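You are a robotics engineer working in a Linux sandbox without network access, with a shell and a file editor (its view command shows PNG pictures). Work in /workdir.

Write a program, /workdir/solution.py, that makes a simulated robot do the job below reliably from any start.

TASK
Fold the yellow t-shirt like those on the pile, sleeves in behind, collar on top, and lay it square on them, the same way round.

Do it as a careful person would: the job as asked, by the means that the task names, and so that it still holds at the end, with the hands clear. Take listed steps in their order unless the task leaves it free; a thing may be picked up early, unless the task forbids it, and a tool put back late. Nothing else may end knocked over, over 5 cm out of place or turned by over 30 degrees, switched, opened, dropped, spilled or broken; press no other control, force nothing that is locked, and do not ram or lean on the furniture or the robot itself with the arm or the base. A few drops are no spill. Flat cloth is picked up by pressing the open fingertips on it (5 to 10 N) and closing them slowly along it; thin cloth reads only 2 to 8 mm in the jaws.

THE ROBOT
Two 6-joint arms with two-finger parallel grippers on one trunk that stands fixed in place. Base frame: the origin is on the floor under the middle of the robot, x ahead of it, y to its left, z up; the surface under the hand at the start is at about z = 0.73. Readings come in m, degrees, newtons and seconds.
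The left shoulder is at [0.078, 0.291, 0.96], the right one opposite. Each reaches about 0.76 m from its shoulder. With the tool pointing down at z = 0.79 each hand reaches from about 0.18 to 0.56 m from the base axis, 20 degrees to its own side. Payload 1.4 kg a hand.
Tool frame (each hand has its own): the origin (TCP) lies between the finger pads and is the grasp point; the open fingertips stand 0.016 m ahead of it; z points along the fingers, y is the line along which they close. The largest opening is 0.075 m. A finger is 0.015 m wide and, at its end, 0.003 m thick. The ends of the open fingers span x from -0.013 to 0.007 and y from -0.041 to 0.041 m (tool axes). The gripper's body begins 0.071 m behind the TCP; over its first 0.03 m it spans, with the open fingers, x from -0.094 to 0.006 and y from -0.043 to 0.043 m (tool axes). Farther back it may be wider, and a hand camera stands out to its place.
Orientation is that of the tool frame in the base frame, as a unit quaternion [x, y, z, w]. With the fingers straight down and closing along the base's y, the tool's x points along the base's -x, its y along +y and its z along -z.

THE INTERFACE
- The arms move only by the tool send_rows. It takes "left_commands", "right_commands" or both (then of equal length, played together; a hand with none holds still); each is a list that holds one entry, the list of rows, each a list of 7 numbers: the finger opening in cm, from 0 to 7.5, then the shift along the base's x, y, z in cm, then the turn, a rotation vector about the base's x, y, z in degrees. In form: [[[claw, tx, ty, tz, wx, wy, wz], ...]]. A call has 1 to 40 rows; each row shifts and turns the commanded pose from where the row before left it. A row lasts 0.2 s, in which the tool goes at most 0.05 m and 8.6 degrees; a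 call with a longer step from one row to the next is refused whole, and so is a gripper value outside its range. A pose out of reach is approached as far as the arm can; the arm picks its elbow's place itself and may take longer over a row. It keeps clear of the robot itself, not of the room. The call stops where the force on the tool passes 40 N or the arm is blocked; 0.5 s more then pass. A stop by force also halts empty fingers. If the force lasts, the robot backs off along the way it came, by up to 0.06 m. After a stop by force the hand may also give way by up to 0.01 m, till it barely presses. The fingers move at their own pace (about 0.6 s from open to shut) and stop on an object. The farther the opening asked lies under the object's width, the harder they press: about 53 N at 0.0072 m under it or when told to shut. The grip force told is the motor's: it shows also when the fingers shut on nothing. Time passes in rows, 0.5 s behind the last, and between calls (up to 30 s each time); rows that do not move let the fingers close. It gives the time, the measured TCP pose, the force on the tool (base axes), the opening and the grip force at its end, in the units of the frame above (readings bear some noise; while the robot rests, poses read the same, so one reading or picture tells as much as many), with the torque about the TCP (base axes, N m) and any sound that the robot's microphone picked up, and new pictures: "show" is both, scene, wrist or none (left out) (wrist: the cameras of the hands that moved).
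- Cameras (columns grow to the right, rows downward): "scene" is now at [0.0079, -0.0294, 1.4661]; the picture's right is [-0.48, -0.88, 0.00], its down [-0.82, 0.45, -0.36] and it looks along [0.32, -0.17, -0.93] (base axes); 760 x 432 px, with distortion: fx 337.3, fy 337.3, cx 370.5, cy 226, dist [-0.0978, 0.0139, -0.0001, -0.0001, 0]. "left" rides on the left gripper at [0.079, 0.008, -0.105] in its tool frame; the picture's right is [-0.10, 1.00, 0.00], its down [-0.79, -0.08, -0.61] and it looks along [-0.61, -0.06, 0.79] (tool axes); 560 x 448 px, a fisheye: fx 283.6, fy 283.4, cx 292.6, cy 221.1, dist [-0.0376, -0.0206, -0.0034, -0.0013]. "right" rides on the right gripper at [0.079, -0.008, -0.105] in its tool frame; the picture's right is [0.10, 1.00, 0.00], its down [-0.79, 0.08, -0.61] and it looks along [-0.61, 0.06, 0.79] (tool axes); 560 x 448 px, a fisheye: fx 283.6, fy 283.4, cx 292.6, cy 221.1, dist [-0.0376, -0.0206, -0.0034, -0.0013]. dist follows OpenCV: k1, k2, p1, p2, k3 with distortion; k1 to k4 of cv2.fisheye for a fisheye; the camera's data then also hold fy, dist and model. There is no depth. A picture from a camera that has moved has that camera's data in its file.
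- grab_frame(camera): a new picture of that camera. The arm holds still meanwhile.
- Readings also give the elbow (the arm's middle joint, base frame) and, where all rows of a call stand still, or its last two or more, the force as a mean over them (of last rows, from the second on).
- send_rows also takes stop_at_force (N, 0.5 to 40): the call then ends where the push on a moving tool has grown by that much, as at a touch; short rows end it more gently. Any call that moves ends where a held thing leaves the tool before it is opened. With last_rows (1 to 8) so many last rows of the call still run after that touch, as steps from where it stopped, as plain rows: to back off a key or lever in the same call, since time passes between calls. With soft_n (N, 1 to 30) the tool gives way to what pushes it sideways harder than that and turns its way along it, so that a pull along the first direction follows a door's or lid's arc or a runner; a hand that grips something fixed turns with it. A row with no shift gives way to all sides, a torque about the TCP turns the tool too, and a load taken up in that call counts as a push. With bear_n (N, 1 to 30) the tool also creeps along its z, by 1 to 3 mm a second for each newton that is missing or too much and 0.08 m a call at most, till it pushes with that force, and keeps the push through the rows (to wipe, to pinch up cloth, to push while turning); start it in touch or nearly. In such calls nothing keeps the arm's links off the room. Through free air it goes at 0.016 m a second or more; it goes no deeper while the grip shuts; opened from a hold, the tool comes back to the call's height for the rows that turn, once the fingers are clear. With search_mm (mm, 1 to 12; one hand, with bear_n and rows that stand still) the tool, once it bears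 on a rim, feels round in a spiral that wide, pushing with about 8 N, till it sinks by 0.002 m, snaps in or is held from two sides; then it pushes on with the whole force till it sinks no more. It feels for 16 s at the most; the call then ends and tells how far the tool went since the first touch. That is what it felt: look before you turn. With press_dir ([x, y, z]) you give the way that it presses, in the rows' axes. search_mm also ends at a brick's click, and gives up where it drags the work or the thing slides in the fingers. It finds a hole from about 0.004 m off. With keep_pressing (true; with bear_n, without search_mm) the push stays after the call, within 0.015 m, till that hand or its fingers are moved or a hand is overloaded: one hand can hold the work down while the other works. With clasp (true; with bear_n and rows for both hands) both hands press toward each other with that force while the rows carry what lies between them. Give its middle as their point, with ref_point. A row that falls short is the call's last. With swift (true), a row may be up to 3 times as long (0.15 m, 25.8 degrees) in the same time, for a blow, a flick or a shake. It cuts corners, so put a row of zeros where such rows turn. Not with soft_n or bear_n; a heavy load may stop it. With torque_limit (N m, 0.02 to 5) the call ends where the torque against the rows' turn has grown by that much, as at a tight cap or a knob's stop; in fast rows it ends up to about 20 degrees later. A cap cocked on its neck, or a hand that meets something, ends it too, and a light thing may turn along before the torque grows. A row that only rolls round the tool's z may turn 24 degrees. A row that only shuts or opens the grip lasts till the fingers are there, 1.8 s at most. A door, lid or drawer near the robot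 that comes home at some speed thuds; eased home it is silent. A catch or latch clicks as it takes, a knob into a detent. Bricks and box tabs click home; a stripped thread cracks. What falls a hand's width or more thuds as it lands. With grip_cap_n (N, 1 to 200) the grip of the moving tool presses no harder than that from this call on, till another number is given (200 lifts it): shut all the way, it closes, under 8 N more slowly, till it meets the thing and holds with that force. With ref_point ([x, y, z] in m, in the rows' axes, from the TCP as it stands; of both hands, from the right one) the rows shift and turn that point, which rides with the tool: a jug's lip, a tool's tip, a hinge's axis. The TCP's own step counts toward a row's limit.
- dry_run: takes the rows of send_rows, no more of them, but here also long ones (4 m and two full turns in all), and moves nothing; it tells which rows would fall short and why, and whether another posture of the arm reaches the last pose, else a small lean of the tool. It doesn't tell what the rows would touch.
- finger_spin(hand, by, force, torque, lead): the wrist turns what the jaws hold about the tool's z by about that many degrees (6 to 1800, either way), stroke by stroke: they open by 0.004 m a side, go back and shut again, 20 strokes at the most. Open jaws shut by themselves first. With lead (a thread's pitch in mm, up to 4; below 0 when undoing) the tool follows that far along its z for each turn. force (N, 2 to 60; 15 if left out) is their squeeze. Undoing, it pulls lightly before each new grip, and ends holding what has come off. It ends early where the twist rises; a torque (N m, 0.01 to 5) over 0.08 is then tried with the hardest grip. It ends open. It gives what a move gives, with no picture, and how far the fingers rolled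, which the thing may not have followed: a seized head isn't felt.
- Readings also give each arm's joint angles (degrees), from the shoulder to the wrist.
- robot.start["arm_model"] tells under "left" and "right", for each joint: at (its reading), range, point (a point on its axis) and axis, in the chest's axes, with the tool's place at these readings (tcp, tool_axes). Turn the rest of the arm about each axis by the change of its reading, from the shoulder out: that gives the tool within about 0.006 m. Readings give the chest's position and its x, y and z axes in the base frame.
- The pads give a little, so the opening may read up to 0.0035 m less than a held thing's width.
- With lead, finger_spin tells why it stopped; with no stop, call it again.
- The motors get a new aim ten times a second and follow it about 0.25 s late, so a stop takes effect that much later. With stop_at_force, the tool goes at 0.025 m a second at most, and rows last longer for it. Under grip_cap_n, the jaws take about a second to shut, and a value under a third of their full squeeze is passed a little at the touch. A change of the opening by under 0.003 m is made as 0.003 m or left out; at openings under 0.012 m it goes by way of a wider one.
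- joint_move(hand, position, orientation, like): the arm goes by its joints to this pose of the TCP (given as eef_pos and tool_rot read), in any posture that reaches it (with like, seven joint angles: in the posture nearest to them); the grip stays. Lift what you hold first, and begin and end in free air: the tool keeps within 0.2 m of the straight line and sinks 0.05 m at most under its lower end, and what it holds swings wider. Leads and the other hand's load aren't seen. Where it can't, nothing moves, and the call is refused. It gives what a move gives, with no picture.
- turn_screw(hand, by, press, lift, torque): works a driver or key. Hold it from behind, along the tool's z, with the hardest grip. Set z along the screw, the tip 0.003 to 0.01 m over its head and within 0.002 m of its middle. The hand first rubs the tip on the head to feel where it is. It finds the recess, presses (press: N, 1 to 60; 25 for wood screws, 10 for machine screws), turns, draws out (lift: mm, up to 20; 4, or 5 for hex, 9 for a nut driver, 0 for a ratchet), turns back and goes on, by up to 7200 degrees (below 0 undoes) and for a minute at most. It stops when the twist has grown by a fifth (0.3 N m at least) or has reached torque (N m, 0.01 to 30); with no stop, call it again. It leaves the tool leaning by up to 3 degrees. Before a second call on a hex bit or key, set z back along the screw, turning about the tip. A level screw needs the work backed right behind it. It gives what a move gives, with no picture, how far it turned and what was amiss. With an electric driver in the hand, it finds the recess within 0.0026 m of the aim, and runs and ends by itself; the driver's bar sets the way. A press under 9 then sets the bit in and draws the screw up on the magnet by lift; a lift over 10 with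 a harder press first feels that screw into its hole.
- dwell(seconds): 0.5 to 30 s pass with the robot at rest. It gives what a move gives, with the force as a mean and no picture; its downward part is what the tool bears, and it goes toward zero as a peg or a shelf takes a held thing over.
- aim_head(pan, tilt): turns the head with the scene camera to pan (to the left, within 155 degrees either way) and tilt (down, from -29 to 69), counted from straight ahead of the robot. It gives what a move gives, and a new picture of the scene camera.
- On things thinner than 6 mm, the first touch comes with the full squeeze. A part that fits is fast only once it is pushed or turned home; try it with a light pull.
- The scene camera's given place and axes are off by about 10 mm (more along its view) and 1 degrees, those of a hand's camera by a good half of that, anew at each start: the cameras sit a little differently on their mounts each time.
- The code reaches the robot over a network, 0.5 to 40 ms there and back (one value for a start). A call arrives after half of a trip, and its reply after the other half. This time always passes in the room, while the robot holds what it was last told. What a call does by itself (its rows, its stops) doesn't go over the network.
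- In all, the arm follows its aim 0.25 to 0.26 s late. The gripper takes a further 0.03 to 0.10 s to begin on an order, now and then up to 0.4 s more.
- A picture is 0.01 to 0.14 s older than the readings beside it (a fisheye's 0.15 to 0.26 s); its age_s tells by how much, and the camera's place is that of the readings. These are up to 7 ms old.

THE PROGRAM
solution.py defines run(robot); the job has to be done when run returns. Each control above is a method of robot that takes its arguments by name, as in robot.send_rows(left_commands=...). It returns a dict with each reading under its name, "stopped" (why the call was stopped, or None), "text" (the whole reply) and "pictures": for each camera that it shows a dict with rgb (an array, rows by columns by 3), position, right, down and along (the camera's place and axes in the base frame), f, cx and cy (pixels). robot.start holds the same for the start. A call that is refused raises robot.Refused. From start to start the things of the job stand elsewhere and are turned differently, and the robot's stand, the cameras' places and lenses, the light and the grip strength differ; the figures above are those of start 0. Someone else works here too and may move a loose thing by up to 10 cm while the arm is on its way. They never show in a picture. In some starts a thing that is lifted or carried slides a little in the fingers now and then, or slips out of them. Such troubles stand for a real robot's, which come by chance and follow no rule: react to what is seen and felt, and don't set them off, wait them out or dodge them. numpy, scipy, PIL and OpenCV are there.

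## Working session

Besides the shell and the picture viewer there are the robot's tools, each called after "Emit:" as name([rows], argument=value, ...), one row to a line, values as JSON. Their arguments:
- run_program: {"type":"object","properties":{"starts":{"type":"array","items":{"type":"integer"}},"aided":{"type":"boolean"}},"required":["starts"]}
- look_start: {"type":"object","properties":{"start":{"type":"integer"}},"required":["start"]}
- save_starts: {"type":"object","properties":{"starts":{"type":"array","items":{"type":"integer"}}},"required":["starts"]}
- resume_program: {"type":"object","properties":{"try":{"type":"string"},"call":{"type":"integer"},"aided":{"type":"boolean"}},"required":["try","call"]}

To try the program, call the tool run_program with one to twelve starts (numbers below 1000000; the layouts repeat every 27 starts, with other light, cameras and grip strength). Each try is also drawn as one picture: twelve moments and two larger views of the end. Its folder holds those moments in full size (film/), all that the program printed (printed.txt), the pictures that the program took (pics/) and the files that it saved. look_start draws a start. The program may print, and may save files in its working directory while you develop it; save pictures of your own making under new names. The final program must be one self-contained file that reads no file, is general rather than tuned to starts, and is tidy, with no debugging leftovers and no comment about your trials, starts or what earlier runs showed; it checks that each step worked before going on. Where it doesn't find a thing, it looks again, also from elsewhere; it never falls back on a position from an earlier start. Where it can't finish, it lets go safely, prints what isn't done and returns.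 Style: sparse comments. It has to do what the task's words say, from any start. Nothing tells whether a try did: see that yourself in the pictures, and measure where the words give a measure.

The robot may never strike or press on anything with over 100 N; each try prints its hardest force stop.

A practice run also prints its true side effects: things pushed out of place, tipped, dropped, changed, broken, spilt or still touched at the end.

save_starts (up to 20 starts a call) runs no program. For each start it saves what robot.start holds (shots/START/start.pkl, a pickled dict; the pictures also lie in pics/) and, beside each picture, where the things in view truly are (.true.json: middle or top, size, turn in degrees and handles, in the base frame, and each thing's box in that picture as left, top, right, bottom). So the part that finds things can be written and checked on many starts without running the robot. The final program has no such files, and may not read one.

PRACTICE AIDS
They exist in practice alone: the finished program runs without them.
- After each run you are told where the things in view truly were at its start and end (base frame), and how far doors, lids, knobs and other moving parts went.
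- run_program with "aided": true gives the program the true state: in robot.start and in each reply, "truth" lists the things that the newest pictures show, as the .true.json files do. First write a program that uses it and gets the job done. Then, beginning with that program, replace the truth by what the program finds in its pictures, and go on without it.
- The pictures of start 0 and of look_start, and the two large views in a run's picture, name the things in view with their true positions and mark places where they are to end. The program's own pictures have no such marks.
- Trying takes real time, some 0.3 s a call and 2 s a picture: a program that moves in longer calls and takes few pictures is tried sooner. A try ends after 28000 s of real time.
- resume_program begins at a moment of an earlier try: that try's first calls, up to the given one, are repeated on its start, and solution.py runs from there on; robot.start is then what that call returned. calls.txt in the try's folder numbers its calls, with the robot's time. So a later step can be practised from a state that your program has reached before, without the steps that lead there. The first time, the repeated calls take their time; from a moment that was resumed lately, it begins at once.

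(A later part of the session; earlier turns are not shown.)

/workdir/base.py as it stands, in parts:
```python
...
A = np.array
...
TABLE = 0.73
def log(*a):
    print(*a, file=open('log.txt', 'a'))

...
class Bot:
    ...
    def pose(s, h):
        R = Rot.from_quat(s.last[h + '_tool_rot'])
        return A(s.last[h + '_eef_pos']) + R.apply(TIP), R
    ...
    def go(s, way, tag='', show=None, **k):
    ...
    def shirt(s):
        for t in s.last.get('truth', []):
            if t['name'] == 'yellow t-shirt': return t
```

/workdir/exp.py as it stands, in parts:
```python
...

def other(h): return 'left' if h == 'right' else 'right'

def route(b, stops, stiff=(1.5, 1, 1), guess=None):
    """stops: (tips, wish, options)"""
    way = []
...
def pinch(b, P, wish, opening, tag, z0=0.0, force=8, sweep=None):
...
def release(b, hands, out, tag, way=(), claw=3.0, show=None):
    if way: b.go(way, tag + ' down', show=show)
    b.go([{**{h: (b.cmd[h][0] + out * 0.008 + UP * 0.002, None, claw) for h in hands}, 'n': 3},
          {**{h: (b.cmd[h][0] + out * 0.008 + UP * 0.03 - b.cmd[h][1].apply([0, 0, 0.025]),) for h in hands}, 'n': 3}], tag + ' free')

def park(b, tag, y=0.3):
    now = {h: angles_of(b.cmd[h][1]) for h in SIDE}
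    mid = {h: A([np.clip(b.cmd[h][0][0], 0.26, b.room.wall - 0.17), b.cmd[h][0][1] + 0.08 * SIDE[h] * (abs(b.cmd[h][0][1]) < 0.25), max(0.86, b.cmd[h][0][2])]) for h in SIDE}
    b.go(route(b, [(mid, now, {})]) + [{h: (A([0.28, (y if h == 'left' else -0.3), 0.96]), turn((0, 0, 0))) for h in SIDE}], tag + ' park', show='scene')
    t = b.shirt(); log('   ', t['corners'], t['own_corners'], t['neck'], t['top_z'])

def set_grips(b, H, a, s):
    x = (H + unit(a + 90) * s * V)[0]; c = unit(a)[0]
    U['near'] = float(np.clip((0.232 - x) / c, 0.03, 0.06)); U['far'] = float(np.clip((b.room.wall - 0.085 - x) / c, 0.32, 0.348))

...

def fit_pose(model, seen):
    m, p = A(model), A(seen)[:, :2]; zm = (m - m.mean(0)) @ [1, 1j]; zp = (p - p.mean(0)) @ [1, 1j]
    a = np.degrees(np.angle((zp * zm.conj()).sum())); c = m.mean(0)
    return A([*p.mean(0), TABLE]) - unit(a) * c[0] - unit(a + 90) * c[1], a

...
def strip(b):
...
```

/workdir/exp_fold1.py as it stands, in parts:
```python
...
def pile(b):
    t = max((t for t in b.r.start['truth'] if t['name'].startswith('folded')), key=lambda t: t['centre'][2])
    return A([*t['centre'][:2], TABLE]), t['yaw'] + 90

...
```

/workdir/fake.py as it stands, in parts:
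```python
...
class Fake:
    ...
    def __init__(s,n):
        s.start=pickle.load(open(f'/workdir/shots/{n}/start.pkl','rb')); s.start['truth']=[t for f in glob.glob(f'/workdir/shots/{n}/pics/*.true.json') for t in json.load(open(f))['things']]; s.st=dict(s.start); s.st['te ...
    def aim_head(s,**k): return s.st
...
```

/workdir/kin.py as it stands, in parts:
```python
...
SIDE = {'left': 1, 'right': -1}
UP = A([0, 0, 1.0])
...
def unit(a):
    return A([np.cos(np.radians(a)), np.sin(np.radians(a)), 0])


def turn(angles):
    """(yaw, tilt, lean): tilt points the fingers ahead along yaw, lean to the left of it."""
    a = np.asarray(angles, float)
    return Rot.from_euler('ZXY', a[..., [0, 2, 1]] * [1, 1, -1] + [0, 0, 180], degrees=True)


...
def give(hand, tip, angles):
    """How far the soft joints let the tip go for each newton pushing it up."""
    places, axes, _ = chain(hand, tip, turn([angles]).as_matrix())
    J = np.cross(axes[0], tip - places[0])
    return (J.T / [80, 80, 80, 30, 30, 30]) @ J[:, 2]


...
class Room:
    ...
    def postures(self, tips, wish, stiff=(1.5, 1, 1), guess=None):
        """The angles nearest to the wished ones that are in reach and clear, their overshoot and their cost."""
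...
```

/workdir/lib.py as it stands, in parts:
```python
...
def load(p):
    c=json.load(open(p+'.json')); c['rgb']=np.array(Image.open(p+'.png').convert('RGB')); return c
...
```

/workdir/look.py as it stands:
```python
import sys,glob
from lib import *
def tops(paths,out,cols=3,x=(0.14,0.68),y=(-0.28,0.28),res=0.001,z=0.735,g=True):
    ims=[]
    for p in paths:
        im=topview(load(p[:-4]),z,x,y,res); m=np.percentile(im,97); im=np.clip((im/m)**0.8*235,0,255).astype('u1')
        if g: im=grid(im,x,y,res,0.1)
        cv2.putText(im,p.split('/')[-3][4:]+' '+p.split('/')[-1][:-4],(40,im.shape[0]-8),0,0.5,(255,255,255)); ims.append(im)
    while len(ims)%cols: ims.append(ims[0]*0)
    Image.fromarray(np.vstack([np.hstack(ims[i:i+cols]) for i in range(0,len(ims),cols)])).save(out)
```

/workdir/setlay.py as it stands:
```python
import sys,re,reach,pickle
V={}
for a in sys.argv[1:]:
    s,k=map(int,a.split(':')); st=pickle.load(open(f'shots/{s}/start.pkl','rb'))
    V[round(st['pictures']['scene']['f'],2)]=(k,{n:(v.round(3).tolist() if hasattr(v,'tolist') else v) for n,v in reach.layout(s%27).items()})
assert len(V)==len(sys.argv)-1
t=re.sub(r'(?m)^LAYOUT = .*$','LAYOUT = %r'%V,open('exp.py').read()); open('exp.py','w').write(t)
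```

Emit:
run_program(starts=[10,3,19,8,16,7,20,5,9,18,14,21], aided=true)

```text
start 10: the program ran to its end; ended at 97 s after 28 calls; force stops 1, the hardest at 42 N; side effects: none; picture: runs/015_start10/film.png
truly, at the start (base frame, m): yellow t-shirt middle [0.411, -0.02, 0.732], its own corners (two of the hem, then the upper outer ends) [[0.209, 0.135, 0.732], [0.202, -0.166, 0.732], [0.506, -0.253, 0.733], [0.517, 0.208, 0.733]], the middle of its top edge [0.591, -0.024, 0.732], 100% lying open; checked towel middle [0.256, -0.441, 0.752], its own corners [[0.225, -0.335, 0.731], [0.184, -0.404, 0.731], [0.321, -0.559, 0.731], [0.336, -0.385, 0.737]], 22% lying open; folded yellow t-shirt middle [0.394, 0.407, 0.76], turned -96.0 degrees; folded yellow t-shirt middle [0.388, 0.412, 0.74], turned -99.0 degrees; teal tray middle [0.522, -0.46, 0.742], turned -90.0 degrees
truly, at the end (base frame, m): yellow t-shirt middle [0.345, 0.36, 0.766], its own corners (two of the hem, then the upper outer ends) [[0.381, 0.305, 0.732], [0.19, 0.265, 0.731], [0.354, 0.307, 0.771], [0.395, 0.438, 0.772]], the middle of its top edge [0.477, 0.379, 0.774], 41% lying open; folded yellow t-shirt middle [0.392, 0.406, 0.74], turned -101.0 degrees; folded yellow t-shirt middle [0.418, 0.379, 0.76], turned -112.0 degrees; checked towel middle [0.256, -0.441, 0.752], its own corners [[0.225, -0.335, 0.731], [0.184, -0.404, 0.731], [0.321, -0.559, 0.731], [0.336, -0.385, 0.737]], 22% lying open

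start 3: the program ran to its end; ended at 94 s after 27 calls; force stops 1, the hardest at 40 N; side effects: none; picture: runs/015_start3/film.png
truly, at the start (base frame, m): yellow t-shirt middle [0.403, -0.061, 0.732], its own corners (two of the hem, then the upper outer ends) [[0.194, 0.084, 0.732], [0.202, -0.217, 0.732], [0.51, -0.288, 0.733], [0.497, 0.172, 0.733]], the middle of its top edge [0.583, -0.056, 0.732], 100% lying open; folded yellow t-shirt middle [0.376, 0.347, 0.76], turned -85.0 degrees; checked towel middle [0.256, -0.441, 0.752], its own corners [[0.225, -0.335, 0.731], [0.184, -0.404, 0.731], [0.321, -0.559, 0.731], [0.336, -0.385, 0.737]], 22% lying open; folded yellow t-shirt middle [0.37, 0.352, 0.74], turned -88.0 degrees; teal tray middle [0.522, -0.46, 0.742], turned -90.0 degrees
truly, at the end (base frame, m): yellow t-shirt middle [0.314, 0.221, 0.764], its own corners (two of the hem, then the upper outer ends) [[0.374, 0.14, 0.733], [0.259, 0.068, 0.732], [0.333, 0.305, 0.782], [0.403, 0.193, 0.734]], the middle of its top edge [0.373, 0.336, 0.779], 34% lying open; folded yellow t-shirt middle [0.376, 0.346, 0.76], turned -86.0 degrees; folded yellow t-shirt middle [0.37, 0.351, 0.74], turned -88.0 degrees; checked towel middle [0.256, -0.441, 0.752], its own corners [[0.225, -0.335, 0.731], [0.184, -0.404, 0.731], [0.321, -0.559, 0.731], [0.336, -0.385, 0.737]], 22% lying open
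truly, parts that move: door lever turns from 0 (shut) to 40 (open) degrees: -0 at the start, -0 to -0 on the way, -0 at the end

start 19: the program ran to its end; ended at 109 s after 33 calls; force stops 0; side effects: none; picture: runs/015_start19/film.png
truly, at the start (base frame, m): yellow t-shirt middle [0.409, 0.01, 0.732], its own corners (two of the hem, then the upper outer ends) [[0.198, 0.152, 0.732], [0.21, -0.149, 0.732], [0.519, -0.216, 0.733], [0.501, 0.244, 0.733]], the middle of its top edge [0.589, 0.017, 0.732], 100% lying open; checked towel middle [0.256, -0.441, 0.752], its own corners [[0.225, -0.335, 0.731], [0.184, -0.404, 0.731], [0.321, -0.559, 0.731], [0.336, -0.385, 0.737]], 22% lying open; folded yellow t-shirt middle [0.468, 0.353, 0.76], turned -84.0 degrees; folded yellow t-shirt middle [0.462, 0.359, 0.74], turned -86.0 degrees
truly, at the end (base frame, m): yellow t-shirt middle [0.362, 0.356, 0.766], its own corners (two of the hem, then the upper outer ends) [[0.343, 0.359, 0.731], [0.292, 0.347, 0.731], [0.307, 0.211, 0.734], [0.371, 0.42, 0.785]], the middle of its top edge [0.393, 0.331, 0.78], 32% lying open; checked towel middle [0.256, -0.441, 0.752], its own corners [[0.225, -0.335, 0.731], [0.184, -0.404, 0.731], [0.321, -0.559, 0.731], [0.336, -0.385, 0.737]], 22% lying open; folded yellow t-shirt middle [0.468, 0.353, 0.76], turned -84.0 degrees; folded yellow t-shirt middle [0.462, 0.359, 0.74], turned -86.0 degrees
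truly, parts that move: door lever turns from 0 (shut) to 40 (open) degrees: -0 at the start, -0 to -0 on the way, -0 at the end

start 8: the program ran to its end; ended at 100 s after 30 calls; force stops 0; side effects: none; picture: runs/015_start8/film.png
truly, at the start (base frame, m): yellow t-shirt middle [0.425, 0.026, 0.732], its own corners (two of the hem, then the upper outer ends) [[0.216, 0.171, 0.732], [0.224, -0.13, 0.732], [0.532, -0.201, 0.733], [0.519, 0.259, 0.733]], the middle of its top edge [0.605, 0.031, 0.732], 100% lying open; folded yellow t-shirt middle [0.388, 0.383, 0.76], turned -67.0 degrees; folded yellow t-shirt middle [0.38, 0.389, 0.74], turned -70.0 degrees; checked towel middle [0.256, -0.441, 0.752], its own corners [[0.225, -0.335, 0.731], [0.184, -0.404, 0.731], [0.321, -0.559, 0.731], [0.336, -0.385, 0.737]], 22% lying open; teal tray middle [0.522, -0.46, 0.742], turned -90.0 degrees
truly, at the end (base frame, m): yellow t-shirt middle [0.34, 0.324, 0.761], its own corners (two of the hem, then the upper outer ends) [[0.349, 0.266, 0.737], [0.242, 0.13, 0.734], [0.417, 0.307, 0.775], [0.371, 0.415, 0.772]], the middle of its top edge [0.47, 0.405, 0.772], 50% lying open; folded yellow t-shirt middle [0.388, 0.383, 0.76], turned -67.0 degrees; folded yellow t-shirt middle [0.38, 0.389, 0.74], turned -70.0 degrees; checked towel middle [0.256, -0.441, 0.752], its own corners [[0.225, -0.335, 0.731], [0.184, -0.404, 0.731], [0.321, -0.559, 0.731], [0.336, -0.385, 0.737]], 22% lying open
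truly, parts that move: door lever turns from 0 (shut) to 40 (open) degrees: -0 at the start, -0 to -0 on the way, -0 at the end

start 16: the program ran to its end; ended at 109 s after 32 calls; force stops 1, the hardest at 40 N; side effects: none; picture: runs/015_start16/film.png
truly, at the start (base frame, m): yellow t-shirt middle [0.466, -0.034, 0.732], its own corners (two of the hem, then the upper outer ends) [[0.271, 0.129, 0.732], [0.251, -0.171, 0.732], [0.551, -0.271, 0.733], [0.582, 0.188, 0.733]], the middle of its top edge [0.646, -0.047, 0.732], 100% lying open; folded yellow t-shirt middle [0.321, 0.321, 0.76], turned -82.0 degrees; folded yellow t-shirt middle [0.314, 0.328, 0.74], turned -85.0 degrees; checked towel middle [0.306, -0.491, 0.752], its own corners [[0.275, -0.385, 0.731], [0.234, -0.454, 0.731], [0.371, -0.609, 0.731], [0.386, -0.435, 0.737]], 22% lying open
truly, at the end (base frame, m): yellow t-shirt middle [0.248, 0.308, 0.771], its own corners (two of the hem, then the upper outer ends) [[0.139, 0.345, 0.696], [0.217, 0.189, 0.734], [0.295, 0.205, 0.731], [0.282, 0.344, 0.786]], the middle of its top edge [0.277, 0.356, 0.776], 33% lying open; folded yellow t-shirt middle [0.321, 0.321, 0.76], turned -82.0 degrees; folded yellow t-shirt middle [0.314, 0.328, 0.74], turned -85.0 degrees
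truly, parts that move: door lever turns from 0 (shut) to 40 (open) degrees: -0 at the start, -0 to -0 on the way, -0 at the end

start 7: the program ran to its end; ended at 103 s after 27 calls; force stops 0; side effects: none; picture: runs/015_start7/film.png
truly, at the start (base frame, m): yellow t-shirt middle [0.492, -0.072, 0.732], its own corners (two of the hem, then the upper outer ends) [[0.271, 0.054, 0.732], [0.306, -0.245, 0.732], [0.619, -0.289, 0.733], [0.565, 0.169, 0.733]], the middle of its top edge [0.671, -0.051, 0.732], 100% lying open; checked towel middle [0.356, -0.492, 0.752], its own corners [[0.325, -0.385, 0.731], [0.284, -0.454, 0.731], [0.421, -0.609, 0.731], [0.436, -0.435, 0.737]], 22% lying open; folded yellow t-shirt middle [0.512, 0.317, 0.76], turned -104.0 degrees; folded yellow t-shirt middle [0.505, 0.323, 0.74], turned -107.0 degrees
truly, at the end (base frame, m): yellow t-shirt middle [0.447, 0.305, 0.769], its own corners (two of the hem, then the upper outer ends) [[0.387, 0.259, 0.732], [0.365, 0.153, 0.735], [0.532, 0.243, 0.771], [0.47, 0.413, 0.772]], the middle of its top edge [0.591, 0.283, 0.772], 44% lying open; folded yellow t-shirt middle [0.513, 0.316, 0.76], turned -105.0 degrees; folded yellow t-shirt middle [0.505, 0.322, 0.74], turned -107.0 degrees

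start 20: the program ran to its end; ended at 98 s after 29 calls; force stops 3, the hardest at 42 N; side effects: none; picture: runs/015_start20/film.png
truly, at the start (base frame, m): yellow t-shirt middle [0.406, -0.05, 0.732], its own corners (two of the hem, then the upper outer ends) [[0.213, 0.116, 0.732], [0.19, -0.184, 0.732], [0.489, -0.287, 0.733], [0.524, 0.172, 0.733]], the middle of its top edge [0.585, -0.063, 0.732], 100% lying open; folded yellow t-shirt middle [0.316, 0.335, 0.76], turned -79.0 degrees; folded yellow t-shirt middle [0.309, 0.341, 0.74], turned -81.0 degrees; checked towel middle [0.256, -0.491, 0.752], its own corners [[0.225, -0.385, 0.731], [0.184, -0.454, 0.731], [0.321, -0.609, 0.731], [0.336, -0.435, 0.737]], 22% lying open
truly, at the end (base frame, m): yellow t-shirt middle [0.379, -0.024, 0.747], its own corners (two of the hem, then the upper outer ends) [[0.377, 0.07, 0.732], [0.39, -0.125, 0.732], [0.401, -0.084, 0.731], [0.405, 0.052, 0.731]], the middle of its top edge [0.517, -0.003, 0.732], 39% lying open; folded yellow t-shirt middle [0.318, 0.337, 0.76], turned -79.0 degrees; folded yellow t-shirt middle [0.309, 0.341, 0.74], turned -81.0 degrees

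start 5: the program ran to its end; ended at 95 s after 29 calls; force stops 2, the hardest at 40 N; side effects: none; picture: runs/015_start5/film.png
truly, at the start (base frame, m): yellow t-shirt middle [0.382, -0.122, 0.732], its own corners (two of the hem, then the upper outer ends) [[0.17, 0.019, 0.732], [0.184, -0.282, 0.732], [0.493, -0.347, 0.733], [0.472, 0.113, 0.733]], the middle of its top edge [0.562, -0.113, 0.732], 100% lying open; folded yellow t-shirt middle [0.356, 0.284, 0.76], turned -103.0 degrees; folded yellow t-shirt middle [0.349, 0.29, 0.74], turned -106.0 degrees; checked towel middle [0.307, -0.541, 0.752], its own corners [[0.275, -0.435, 0.731], [0.234, -0.504, 0.731], [0.371, -0.658, 0.731], [0.386, -0.485, 0.737]], 22% lying open
truly, at the end (base frame, m): yellow t-shirt middle [0.288, 0.19, 0.768], its own corners (two of the hem, then the upper outer ends) [[0.327, 0.18, 0.735], [0.194, 0.099, 0.732], [0.345, 0.233, 0.785], [0.318, 0.17, 0.763]], the middle of its top edge [0.367, 0.266, 0.772], 29% lying open; folded yellow t-shirt middle [0.356, 0.284, 0.76], turned -103.0 degrees; folded yellow t-shirt middle [0.349, 0.29, 0.74], turned -106.0 degrees
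truly, parts that move: door lever turns from 0 (shut) to 40 (open) degrees: -0 at the start, -0 to -0 on the way, -0 at the end

start 9: the program ran to its end; ended at 102 s after 30 calls; force stops 2, the hardest at 40 N; side effects: none; picture: runs/015_start9/film.png
truly, at the start (base frame, m): yellow t-shirt middle [0.455, -0.098, 0.732], its own corners (two of the hem, then the upper outer ends) [[0.229, 0.019, 0.732], [0.275, -0.279, 0.732], [0.59, -0.31, 0.733], [0.519, 0.145, 0.733]], the middle of its top edge [0.633, -0.071, 0.732], 100% lying open; folded yellow t-shirt middle [0.529, 0.25, 0.76], turned -74.0 degrees; folded yellow t-shirt middle [0.521, 0.256, 0.74], turned -77.0 degrees; checked towel middle [0.306, -0.541, 0.752], its own corners [[0.275, -0.435, 0.731], [0.234, -0.504, 0.731], [0.371, -0.659, 0.731], [0.386, -0.485, 0.737]], 22% lying open
truly, at the end (base frame, m): yellow t-shirt middle [0.472, 0.243, 0.768], its own corners (two of the hem, then the upper outer ends) [[0.371, 0.231, 0.732], [0.412, 0.129, 0.732], [0.492, 0.115, 0.743], [0.56, 0.316, 0.772]], the middle of its top edge [0.614, 0.241, 0.772], 45% lying open; folded yellow t-shirt middle [0.529, 0.249, 0.76], turned -75.0 degrees; folded yellow t-shirt middle [0.521, 0.256, 0.74], turned -77.0 degrees; door lever middle [0.039, 0.622, 1.021], turned to -0.0 degrees (shut 0.0, open 40.0)
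truly, parts that move: door lever turns from 0 (shut) to 40 (open) degrees: -0 at the start, -0 to -0 on the way, -0 at the end

start 18: the program ran to its end; ended at 99 s after 27 calls; force stops 1, the hardest at 40 N; side effects: none; picture: runs/015_start18/film.png
truly, at the start (base frame, m): yellow t-shirt middle [0.462, -0.008, 0.732], its own corners (two of the hem, then the upper outer ends) [[0.252, 0.137, 0.732], [0.261, -0.164, 0.732], [0.569, -0.235, 0.733], [0.556, 0.225, 0.733]], the middle of its top edge [0.642, -0.003, 0.732], 100% lying open; folded yellow t-shirt middle [0.346, 0.38, 0.76], turned -74.0 degrees; folded yellow t-shirt middle [0.339, 0.387, 0.74], turned -77.0 degrees; checked towel middle [0.307, -0.441, 0.752], its own corners [[0.275, -0.335, 0.731], [0.234, -0.404, 0.731], [0.371, -0.558, 0.731], [0.386, -0.385, 0.737]], 22% lying open
truly, at the end (base frame, m): yellow t-shirt middle [0.299, 0.342, 0.775], its own corners (two of the hem, then the upper outer ends) [[0.181, 0.281, 0.735], [0.341, 0.211, 0.735], [0.323, 0.28, 0.744], [0.321, 0.465, 0.768]], the middle of its top edge [0.321, 0.412, 0.778], 35% lying open; folded yellow t-shirt middle [0.347, 0.38, 0.76], turned -75.0 degrees; folded yellow t-shirt middle [0.339, 0.387, 0.74], turned -77.0 degrees; checked towel middle [0.307, -0.441, 0.752], its own corners [[0.275, -0.335, 0.731], [0.234, -0.404, 0.731], [0.371, -0.558, 0.731], [0.386, -0.385, 0.737]], 22% lying open

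start 14: the program ran to its end; ended at 97 s after 30 calls; force stops 0; side effects: none; picture: runs/015_start14/film.png
truly, at the start (base frame, m): yellow t-shirt middle [0.385, -0.056, 0.732], its own corners (two of the hem, then the upper outer ends) [[0.176, 0.089, 0.732], [0.184, -0.212, 0.732], [0.492, -0.284, 0.733], [0.48, 0.177, 0.733]], the middle of its top edge [0.565, -0.051, 0.732], 100% lying open; checked towel middle [0.306, -0.441, 0.752], its own corners [[0.275, -0.335, 0.731], [0.234, -0.404, 0.731], [0.371, -0.559, 0.731], [0.386, -0.385, 0.737]], 22% lying open; folded yellow t-shirt middle [0.381, 0.391, 0.76], turned -115.0 degrees; folded yellow t-shirt middle [0.373, 0.398, 0.74], turned -118.0 degrees; teal tray middle [0.572, -0.46, 0.742], turned -90.0 degrees
truly, at the end (base frame, m): yellow t-shirt middle [0.28, 0.269, 0.754], its own corners (two of the hem, then the upper outer ends) [[0.272, 0.389, 0.764], [0.246, 0.227, 0.734], [0.279, 0.292, 0.756], [0.362, 0.227, 0.731]], the middle of its top edge [0.316, 0.294, 0.766], 23% lying open; folded yellow t-shirt middle [0.381, 0.391, 0.76], turned -115.0 degrees; folded yellow t-shirt middle [0.373, 0.398, 0.74], turned -118.0 degrees

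start 21: the program ran to its end; ended at 115 s after 34 calls; force stops 1, the hardest at 40 N; side effects: none; picture: runs/015_start21/film.png
truly, at the start (base frame, m): yellow t-shirt middle [0.4, -0.119, 0.732], its own corners (two of the hem, then the upper outer ends) [[0.227, 0.068, 0.732], [0.17, -0.228, 0.733], [0.455, -0.364, 0.733], [0.543, 0.088, 0.733]], the middle of its top edge [0.576, -0.154, 0.732], 100% lying open; folded yellow t-shirt middle [0.376, 0.265, 0.76], turned -63.0 degrees; folded yellow t-shirt middle [0.367, 0.268, 0.74], turned -66.0 degrees; checked towel middle [0.256, -0.541, 0.752], its own corners [[0.225, -0.435, 0.731], [0.184, -0.504, 0.731], [0.321, -0.659, 0.731], [0.336, -0.485, 0.737]], 22% lying open
truly, at the end (base frame, m): yellow t-shirt middle [0.36, 0.228, 0.78], its own corners (two of the hem, then the upper outer ends) [[0.337, 0.155, 0.783], [0.418, 0.164, 0.732], [0.372, 0.19, 0.784], [0.277, 0.355, 0.733]], the middle of its top edge [0.416, 0.292, 0.772], 36% lying open; folded yellow t-shirt middle [0.376, 0.265, 0.76], turned -63.0 degrees; folded yellow t-shirt middle [0.367, 0.268, 0.74], turned -66.0 degrees; door lever middle [-0.011, 0.622, 1.021], turned to -0.0 degrees (shut 0.0, open 40.0)
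truly, parts that move: door lever turns from 0 (shut) to 40 (open) degrees: -0 at the start, -0 to -0 on the way, -0 at the end; second window handle turns from 0 (shut) to 90 (open) degrees: 0 at the start, 0 to 0 on the way, 0 at the end
```

```bash
cd /workdir; cat > rep.py <<'E'
import sys,re,glob
from look import *
run=sys.argv[1]; S=sys.argv[2].split(',')
for s in S:
    L=open(f'runs/{run}_start{s}/log.txt').read().split('\n'); out=[]; last=''
    for l in L:
        if l.startswith('    !'):
            m=re.search(r'(left|right).*?(limit at 40|other arm|robot.s body|leant on something, up to \d+|joint \d|blocked|stretch|left the tool|slid)',l); e='!%s:%s'%(last,(m[1][0]+' '+m[2][-12:]) if m else l[5:60])
            if e not in out: out.append(e)
        elif re.search(r' r\d+ t',l):
            last=l[:10].strip()
            if 'shut' in last: out.append(last[:3]+' '+','.join(re.findall(r'g ([\d.]+/\d+)',l)))
    print(s,' | '.join(out))
for tag in sys.argv[3:]:
    P=[(glob.glob(f'runs/{run}_start{s}/p*_{tag}_scene.png') or sorted(glob.glob(f'runs/{run}_start{s}/p*scene.png')))[-1] for s in S]
    if tag=='away': tops(P,f'v/{tag}.png',4,x=(0.16,0.68),y=(0.12,0.64),res=0.0016,z=0.775,g=False)
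    else: tops(P,f'v/{tag}.png',4,x=(0.17,0.69),y=(-0.28,0.24),res=0.0016,g=False)
E
sed -i "s/p.split('\/')\[-3\]\[4:\]/p.split('\/')[-2][9:]/" look.py; python3 rep.py 015 10,3,19,8,16,7,20,5,9,18,14,21 op1_park op2_park op3_park
```

```text
10 op1 4.6/8,2.4/54 | op2 3.5/17,3.8/15 | !op2 down: stopped in row 11 (right hand): the force on the tool  | op3 4.6/54,3.5/12 | op4 3.8/7,3.2/15
3 op1 2.6/6,3.6/8 | op2 2.0/53,2.3/53 | op2 3.0/6 | op3 2.6/10,3.0/14 | op4 38.9/0,38.9/0 | !op4 shut:r limit at 40
19 op1 3.7/9,3.9/18 | op2 0.0/43,3.6/12 | op2 0.7/1 | op2 0.0/43 | op3 3.1/24,3.9/10 | op4 0.7/57,0.0/43
8 op1 0.0/43,0.0/44 | op1 3.4/57,2.6/57 | op2 2.4/57,2.6/57 | op3 4.1/57,2.7/57 | op4 6.0/22,4.3/14
16 op1 1.7/2,3.7/18 | op1 2.7/8 | op2 3.1/56,3.2/15 | op3 0.0/43,4.8/7 | op3 0.0/44 | op3 0.0/38 | op4 39.4/0,39.3/0 | !op4 shut:r limit at 40 | !op4 free:l ing, up to 9 | !away:l ng, up to 19 | !away:l blocked
7 op1 3.2/16,3.5/19 | op2 1.6/0,3.2/15 | !op2 again:l other arm | op2 3.0/55 | op3 3.5/11,4.2/17 | op4 3.5/12,4.2/54 | !away:l ng, up to 16 | !away:l blocked
20 op1 1.7/1,3.7/16 | op1 4.1/9 | !op1 down: stopped in row 13 (right hand): the force on the tool  | op2 2.0/8,0.3/1 | op2 4.1/14,3.4/11 | !op2 free:r limit at 40 | op3 1.7/55,2.0/54 | op4 40.5/0,39.1/0 | !op4 shut:l limit at 40 | !op4 free:l ng, up to 19 | !away:l ng, up to 21 | !away:l blocked
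5 op1 0.0/45,3.6/13 | op1 1.6/59 | op1 3.6/7 | op2 2.4/59,2.4/59 | op3 39.2/0,39.2/0 | !op3 shut:r limit at 40 | op4 44.8/0,38.8/0 | !op4 shut:l limit at 40 | !away:l ng, up to 24 | !away:l blocked
9 op1 3.8/10,3.8/6 | op2 1.9/54,3.4/16 | op2 3.8/10 | op3 39.1/0,40.7/0 | !op3 shut:l limit at 40 | !op3 free:l robot's body | !op3 park:l robot's body | op4 33.4/0,41.0/0 | !op4 shut:r limit at 40 | !away:l ng, up to 19 | !away:l blocked
18 op1 3.4/9,3.7/19 | op2 1.6/59,2.5/59 | op2 4.0/12 | op3 38.9/0,38.5/0 | !op3 shut:l limit at 40 | op4 5.0/10,0.0/42
14 op1 3.2/6,3.2/12 | op2 4.3/8,4.0/12 | op3 0.0/40,5.0/15 | op3 0.0/41 | op3 0.0/41 | op4 2.5/13,7.6/35 | !op4 down:r other arm | !op4 free:l joint 4 | !away:l joint 4
21 op1 0.0/39,3.5/8 | op1 0.0/39 | op1 1.7/50 | op2 1.5/50,3.5/9 | op2 1.8/50 | op2 4.1/6 | op3 2.9/6,4.5/9 | op4 40.7/0,40.0/0 | !op4 shut:l limit at 40 | !away:l ng, up to 15 | !away:l blocked
```

View /workdir/v/op2_park.png

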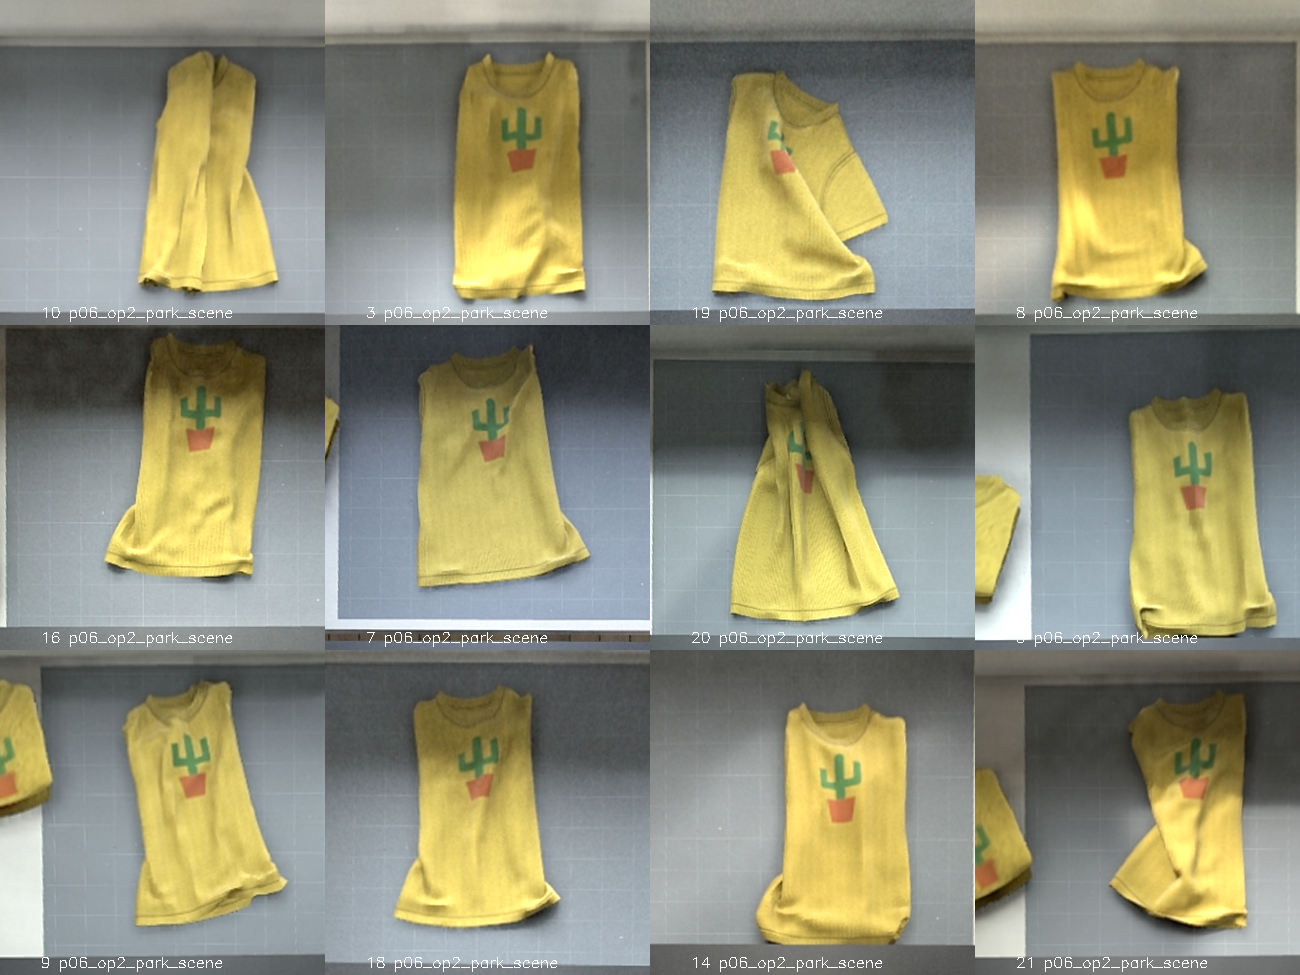

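View /workdir/v/op3_park.png

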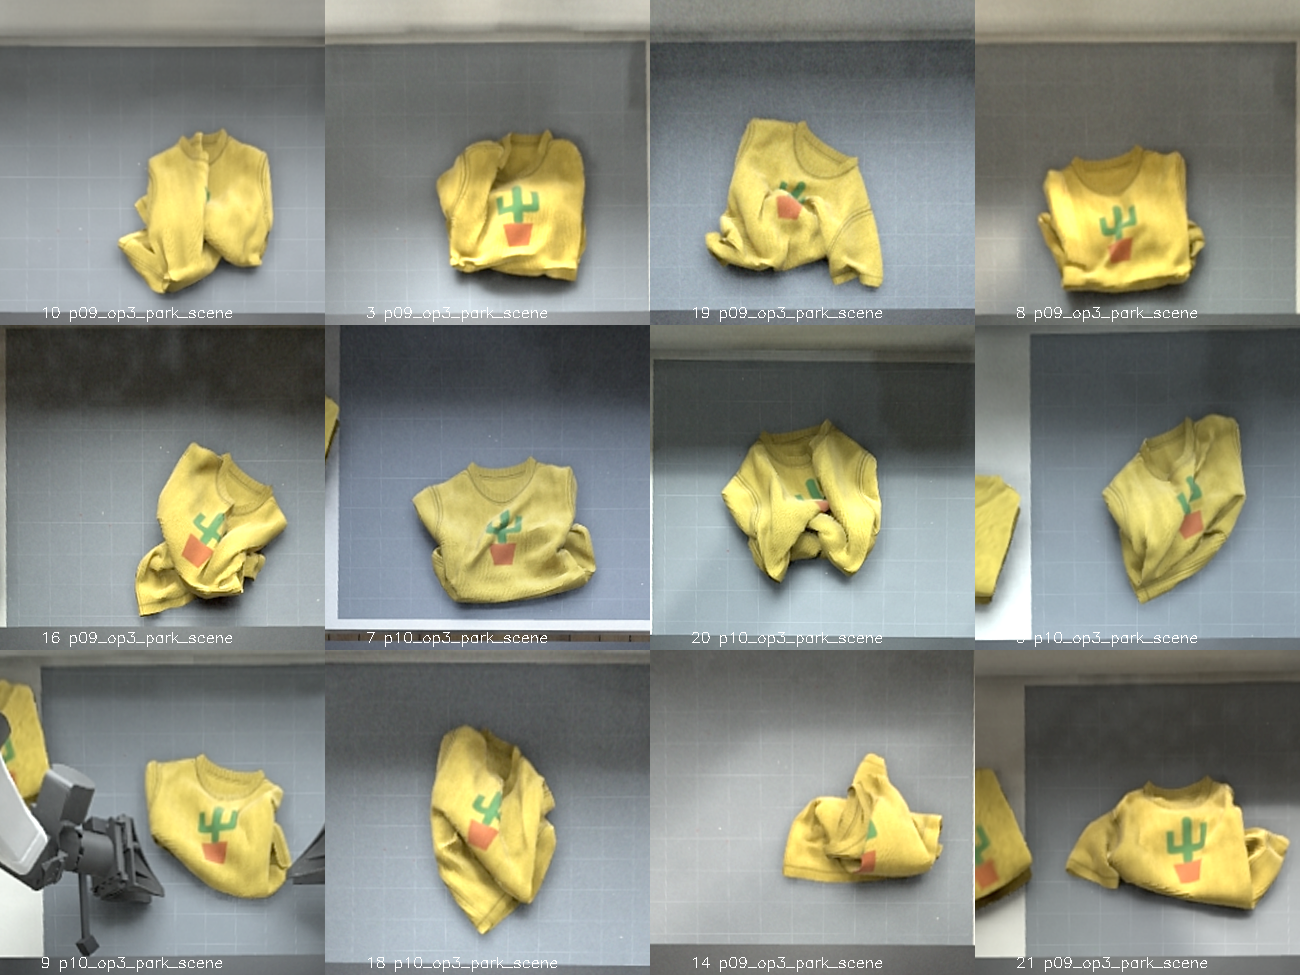

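```bash
cd /workdir; cp exp.py exp_015.py; cat > see.py <<'E'
import cv2
RES = 0.002
XS, YS = np.arange(0.14, 0.8, RES), np.arange(-0.5, 0.72, RES)
GRID = np.stack(np.meshgrid(XS, YS, indexing='ij'), -1)


def project(cam, P):
    d = P - A(cam['position'])
    x, y, z = d @ A(cam['right']), d @ A(cam['down']), d @ A(cam['along'])
    k = cam['dist']
    if cam['model'] == 'fisheye':
        r = np.hypot(x, y) + 1e-12
        t = np.arctan2(r, z)
        scale, seen = t * np.polyval([*k[3::-1], 1], t * t) / r, t < 1.1
    else:
        z = np.maximum(z, 1e-6)
        r2 = (x * x + y * y) / z ** 2
        scale, seen = np.polyval([k[4], k[1], k[0], 1], np.minimum(r2, 4)) / z, r2 < 3.5
    return np.where(seen, cam['f'] * x * scale + cam['cx'], -9), np.where(seen, cam['fy'] * y * scale + cam['cy'], -9)


def sample(cam, image, xy, z):
    u, v = project(cam, np.concatenate([xy, np.full_like(xy[..., :1], z)], -1))
    return cv2.remap(image, u.astype('f4'), v.astype('f4'), cv2.INTER_LINEAR)


def cloth_mask(rgb):
    r, g, b = cv2.GaussianBlur(rgb, (0, 0), 0.7).astype('f4').transpose(2, 0, 1)
    return ((np.minimum(r, g) - b) / (np.maximum(r, g) + 12) > 0.3).astype('u1')


def blob(mask, near):
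    mask = cv2.morphologyEx(mask, cv2.MORPH_OPEN, np.ones((3, 3), 'u1'))
    outlines = [c for c in cv2.findContours(mask, cv2.RETR_EXTERNAL, cv2.CHAIN_APPROX_NONE)[0] if cv2.contourArea(c) * RES ** 2 > 0.01]
    c = min(outlines, key=lambda c: np.linalg.norm(GRID[c[:, 0, 1], c[:, 0, 0]].mean(0) - near[:2]))
    return GRID[cv2.drawContours(mask * 0, [c], -1, 1, -1) > 0]
E
python3 - <<'E'
t=open('exp.py').read()
g=lambda a,b: t[t.index('def '+a+'('):t.index('def '+b+'(')]
n="\ndef other(h): return 'left' if h == 'right' else 'right'\n\n"+g('route','set_grips')+g('fit_pose','pair')
n+='''
def points(b, near, z=0.735):
    c = b.last['pictures']['scene']
    P = blob(sample(c, cloth_mask(c['rgb']), GRID, z), near) + b.off
    return np.c_[P, np.full(len(P), TABLE)]

def vee(p, a, w, tilt=28, lean=0, **k):
    return ({h: p + unit(a + 90) * w * SIDE[h] for h in SIDE}, {h: (a - 90 * SIDE[h], tilt, lean * SIDE[h]) for h in SIDE}, k)

def gather(b, P, d, wish, g0, tag, force=9, hover=0.035):
    """The finger at P stays; the other sweeps in from the side d."""
    ang = b.room.postures({h: P[h] + d[h] * g0 / 200 + UP * 0.004 for h in P}, wish, (3, 1, 6))[0]
    Y = {h: turn(ang[h]).apply([0, 1, 0]) for h in P}; Y = {h: Y[h] * np.sign(Y[h] @ d[h]) for h in P}
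    def tip(h, g): return P[h] + Y[h] * [1, 1, -1] * g / 200
    b.go(route(b, [({h: tip(h, g0) + UP * 0.1 + [0, 0.05 * SIDE[h], 0] for h in P}, ang, dict(claw=g0))], (3, 1, 3)) + [{h: (tip(h, g0) + UP * hover, turn(ang[h])) for h in P}], tag + ' over', show='wrist')
    off = {h: (b.cmd[h][0] - b.pose(h)[0]) * [0.6, 0.6, 0] + UP * 0.005 for h in P}
    press = {h: off[h] - give(h, P[h], ang[h]) * force for h in P}
    way = [{**{h: (tip(h, g0) + off[h],) for h in P}, 'n': 2}, {**{h: (tip(h, g0) + press[h],) for h in P}, 'n': 2}]
    n = int((g0 - 1.3) / 0.45)
    for j in range(1, n + 1):
        g = g0 - (g0 - 1.3) * j / n
        way.append({h: (tip(h, g) + press[h] - UP * 0.0015 * (j % 2), None, g) for h in P})
    way.append({h: (tip(h, 0.5) + press[h] - UP * 0.002, None, 0) for h in P})
    b.go(way, tag + ' shut', show='wrist')

def halve(b, k):
    t = b.shirt(); o = t['own_corners']
    H, a = fit_pose([(0, 0.1505), (0, -0.1505), (0.385, 0)], [o[0], o[1], t['neck']])
    b.off = np.zeros(2); P = points(b, H + unit(a) * 0.2) - H; u, v = P @ unit(a), P @ unit(a + 90)
    b.off = (unit(a) * (0.397 - np.percentile(u, 99.9)) - unit(a + 90) * (v.max() + v.min()) / 2)[:2]; log('off', b.off)
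    w = [0.115, 0.13, 0.09][k]; G = H + unit(a) * 0.19
    pinch(b, *vee(G, a, w)[:2], 4.0, 'op1')
    y = min(np.clip(0, G[1] - 0.04, G[1] + 0.04), b.room.pile[0][1] - 0.37); F = A([0.48, y, TABLE]); e = unit(0)
    way = route(b, [vee(G + UP * 0.03, a, w, n=3), vee((G + F - e * 0.2) / 2 + UP * 0.14, a / 2, w, step=0.025), vee(F - e * 0.22 + UP * 0.23, 0, w, step=0.02), vee(F - e * 0.22 + UP * 0.225, 0, w, n=2),
                    vee(F - e * 0.2 + UP * 0.195, 0, w, step=0.015), vee(F - e * 0.15 + UP * 0.16, 0, w, step=0.02), vee(F - e * 0.06 + UP * 0.07, 0, w, step=0.025), vee(F + UP * 0.018, 0, w, step=0.015)])
    b.go(way[:4], 'op1 up', show='both')
    release(b, SIDE, e, 'op1', way[4:]); park(b, 'op1', 0.35)
    return F

def wrap(b, F, s, k, tag):
    h = 'left' if s > 0 else 'right'; P = points(b, F - [0.1, 0, 0]); far = np.percentile(P[:, 0], 99)
    if s > 0:
        row = P[abs(P[:, 0] - far + 0.025) < 0.008, 1]; b.mid = (row.max() + row.min()) / 2
    Q = P[abs(P[:, 0] - far + [0.075, 0.06][k]) < 0.008]; v = s * (Q[:, 1] - b.mid); vg = v.max() - 0.024
    G = A([Q[:, 0].mean(), b.mid + s * vg, TABLE]); log('wrap', far, b.mid, vg)
    pinch(b, {h: G}, {h: (0, 12, 0)}, 4.0, tag)
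    V = 0.078; r = vg - V; end = V - r + 0.022
    def at(v, z, lean=0, **kk): return ({h: A([G[0], b.mid + s * v, TABLE + z])}, {h: (0, 12, s * lean)}, kk)
    way = route(b, [at(vg - 0.01, 0.03, n=3), at(V + r * 0.45, r * 0.75, step=0.02), at(V - r * 0.1, r * 0.85 + 0.005, step=0.02), at(end + 0.015, r * 0.45 + 0.015, step=0.02), at(end, 0.028, step=0.012)])
    release(b, [h], unit(90) * -s, tag, way, show='wrist'); park(b, tag, 0.35)

def stack(b, F, k):
    P = points(b, F - [0.1, 0, 0], 0.745); near = np.percentile(P[:, 0], 0.2); far = np.percentile(P[:, 0], 99)
    row = P[abs(P[:, 0] - near - 0.045) < 0.008, 1]; mid = (row.max() + row.min()) / 2; log('packet', near, far, row.max() - row.min())
    w = [0.068, 0.058][k]; deep = [0.04, 0.047][k]; G = A([near + deep, mid, TABLE]); tips, wish, _ = vee(G, 0, w, 28, 12)
    gather(b, tips, {h: -unit(0) for h in SIDE}, wish, deep * 100 + 0.8, 'op4')
    C, ap = b.room.pile; e2 = unit(ap); S = (1, 0.5, 0.5); L = far - G[0]; end = -0.1 + L
    d = (C + e2 * end - unit(ap + 90) * w - A([0.06, -0.3, 0])) * [1, 1, 0]; short = d * max(0, 1 - 0.725 / np.linalg.norm(d)); log('short', short)
    def on(u, z, **kk): return vee(C - short + e2 * u + UP * (0.041 + z), ap, w, 35, **kk)
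    top = G + unit(0) * 0.09 + UP * (L + 0.085); there = C - short - e2 * 0.09 + UP * (L + 0.085)
    b.go(route(b, [vee(G + UP * 0.04 + unit(0) * 0.005, 0, w, n=3), vee(G + unit(0) * 0.07 + UP * 0.14, 0, w, step=0.025), vee(top, 0, w, step=0.025)], S), 'op4 up', show='both')
    b.go(route(b, [vee(top + (there - top) * f, ap * f, w, 35, step=0.025) for f in (0.33, 0.66, 1)] + [on(-0.09, L + 0.03, n=2), on(-0.088, L, step=0.015), on(-0.04, L - 0.035, step=0.02), on(end - 0.035, 0.065, step=0.02), on(end, 0.025, step=0.015)], S), 'op4 down', show='both')
    if short.any():
        release(b, ['right'], e2, 'op4', claw=4.0)
        b.go([{'right': (b.cmd['right'][0] + A([-0.05, -0.2, 0.06]),)}], 'op4 short', show='scene')
        b.go([{'left': (b.cmd['left'][0] + short,), 'step': 0.012}], 'op4 drag')
        release(b, ['left'], e2, 'op4', claw=4.0)
    else: release(b, SIDE, e2, 'op4', claw=4.0)
    b.go([{h: (b.cmd[h][0] + UP * 0.06,) for h in SIDE}, {'right': (A([0.3, -0.15, 0.96]), turn((20, 20, 0))), 'left': (A([0.36, 0.5, 1.0]), turn((0, 15, 0)))}, {'left': (A([0.2, 0.56, 1.04]), turn((55, 10, 0)))}], 'away', show='scene')
    t = b.shirt(); log('   ', t['corners'], t['own_corners'], t['neck'], t['top_z'])

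LAYOUT = None
def run(robot):
    b = Bot(robot); k, L = LAYOUT[round(robot.start['pictures']['scene']['f'], 2)]
    b.room = Room(L['wall'], L['left'], (A([*L['C'], TABLE]), L['ap']))
    robot.aim_head(pan=0, tilt=69)
    b.go([{h: (A([0.28, 0.35 * SIDE[h], 0.96]), turn((0, 0, 0))) for h in SIDE}], 'start', show='scene')
    F = halve(b, k % 10); wrap(b, F, 1, k // 10 % 10, 'op2'); wrap(b, F, -1, k // 10 % 10, 'op3'); stack(b, F, k // 100)
'''
open('exp.py','w').write(n)
t=open('fake.py').read()
t=t.replace("s.st['pictures']={}","s.st['pictures']={'scene':__import__('lib').load('/workdir/runs/010_start8/p09_op3_park_scene')}")
open('fake.py','w').write(t)
E
python3 setlay.py 10:0 3:10 19:100 8:110 16:1 7:11 20:101 5:111 9:2 18:12 14:102 21:112; cat base.py kin.py see.py exp.py > solution.py; PYTHONPATH=/workdir python3 fake.py 10 3 19 8 16 7 20 5 9 18 14 21 | cut -c1-420; cut -c1-140 /tmp/log.txt | grep op4
```

```text
op4 over   r5 t60.9 | l 0.553 -0.052 0.778 (0 31 -48) e[0 0 0] Fz -0 g 40.0/0 | r 0.514 -0.239 0.778 (-11 19 50) e[0 0 0] Fz -1 g 40.0/0
op4 shut   r5 t64.2 | l 0.521 -0.070 0.690 (0 31 -48) e[0 0 0] Fz -0 g 3.0/0 | r 0.504 -0.207 0.714 (-11 19 50) e[0 0 0] Fz -1 g 3.0/0
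op4 up     r5 t67.1 | l 0.485 -0.072 0.955 (0 41 -48) e[0 0 0] Fz -0 g 3.0/0 | r 0.461 -0.195 0.955 (-11 29 50) e[0 0 0] Fz -1 g 3.0/0
op4 down   r6 t75.4 | l 0.390 0.343 0.793 (37 34 -46) e[0 0 0] Fz -0 g 3.0/0 | r 0.447 0.231 0.793 (26 29 50) e[0 0 0] Fz -1 g 3.0/0
op4 free   r6 t77.5 | l 0.365 0.392 0.843 (37 34 -46) e[0 0 0] Fz -0 g 30.0/0 | r 0.472 0.182 0.843 (26 29 50) e[0 0 0] Fz -1 g 30.0/0Traceback (most recent call last):
  File "/workdir/fake.py", line 3, in <module>
    import solution as S
  File "/workdir/solution.py", line 184, in <module>
    import cv2
ModuleNotFoundError: No module named 'cv2'
```

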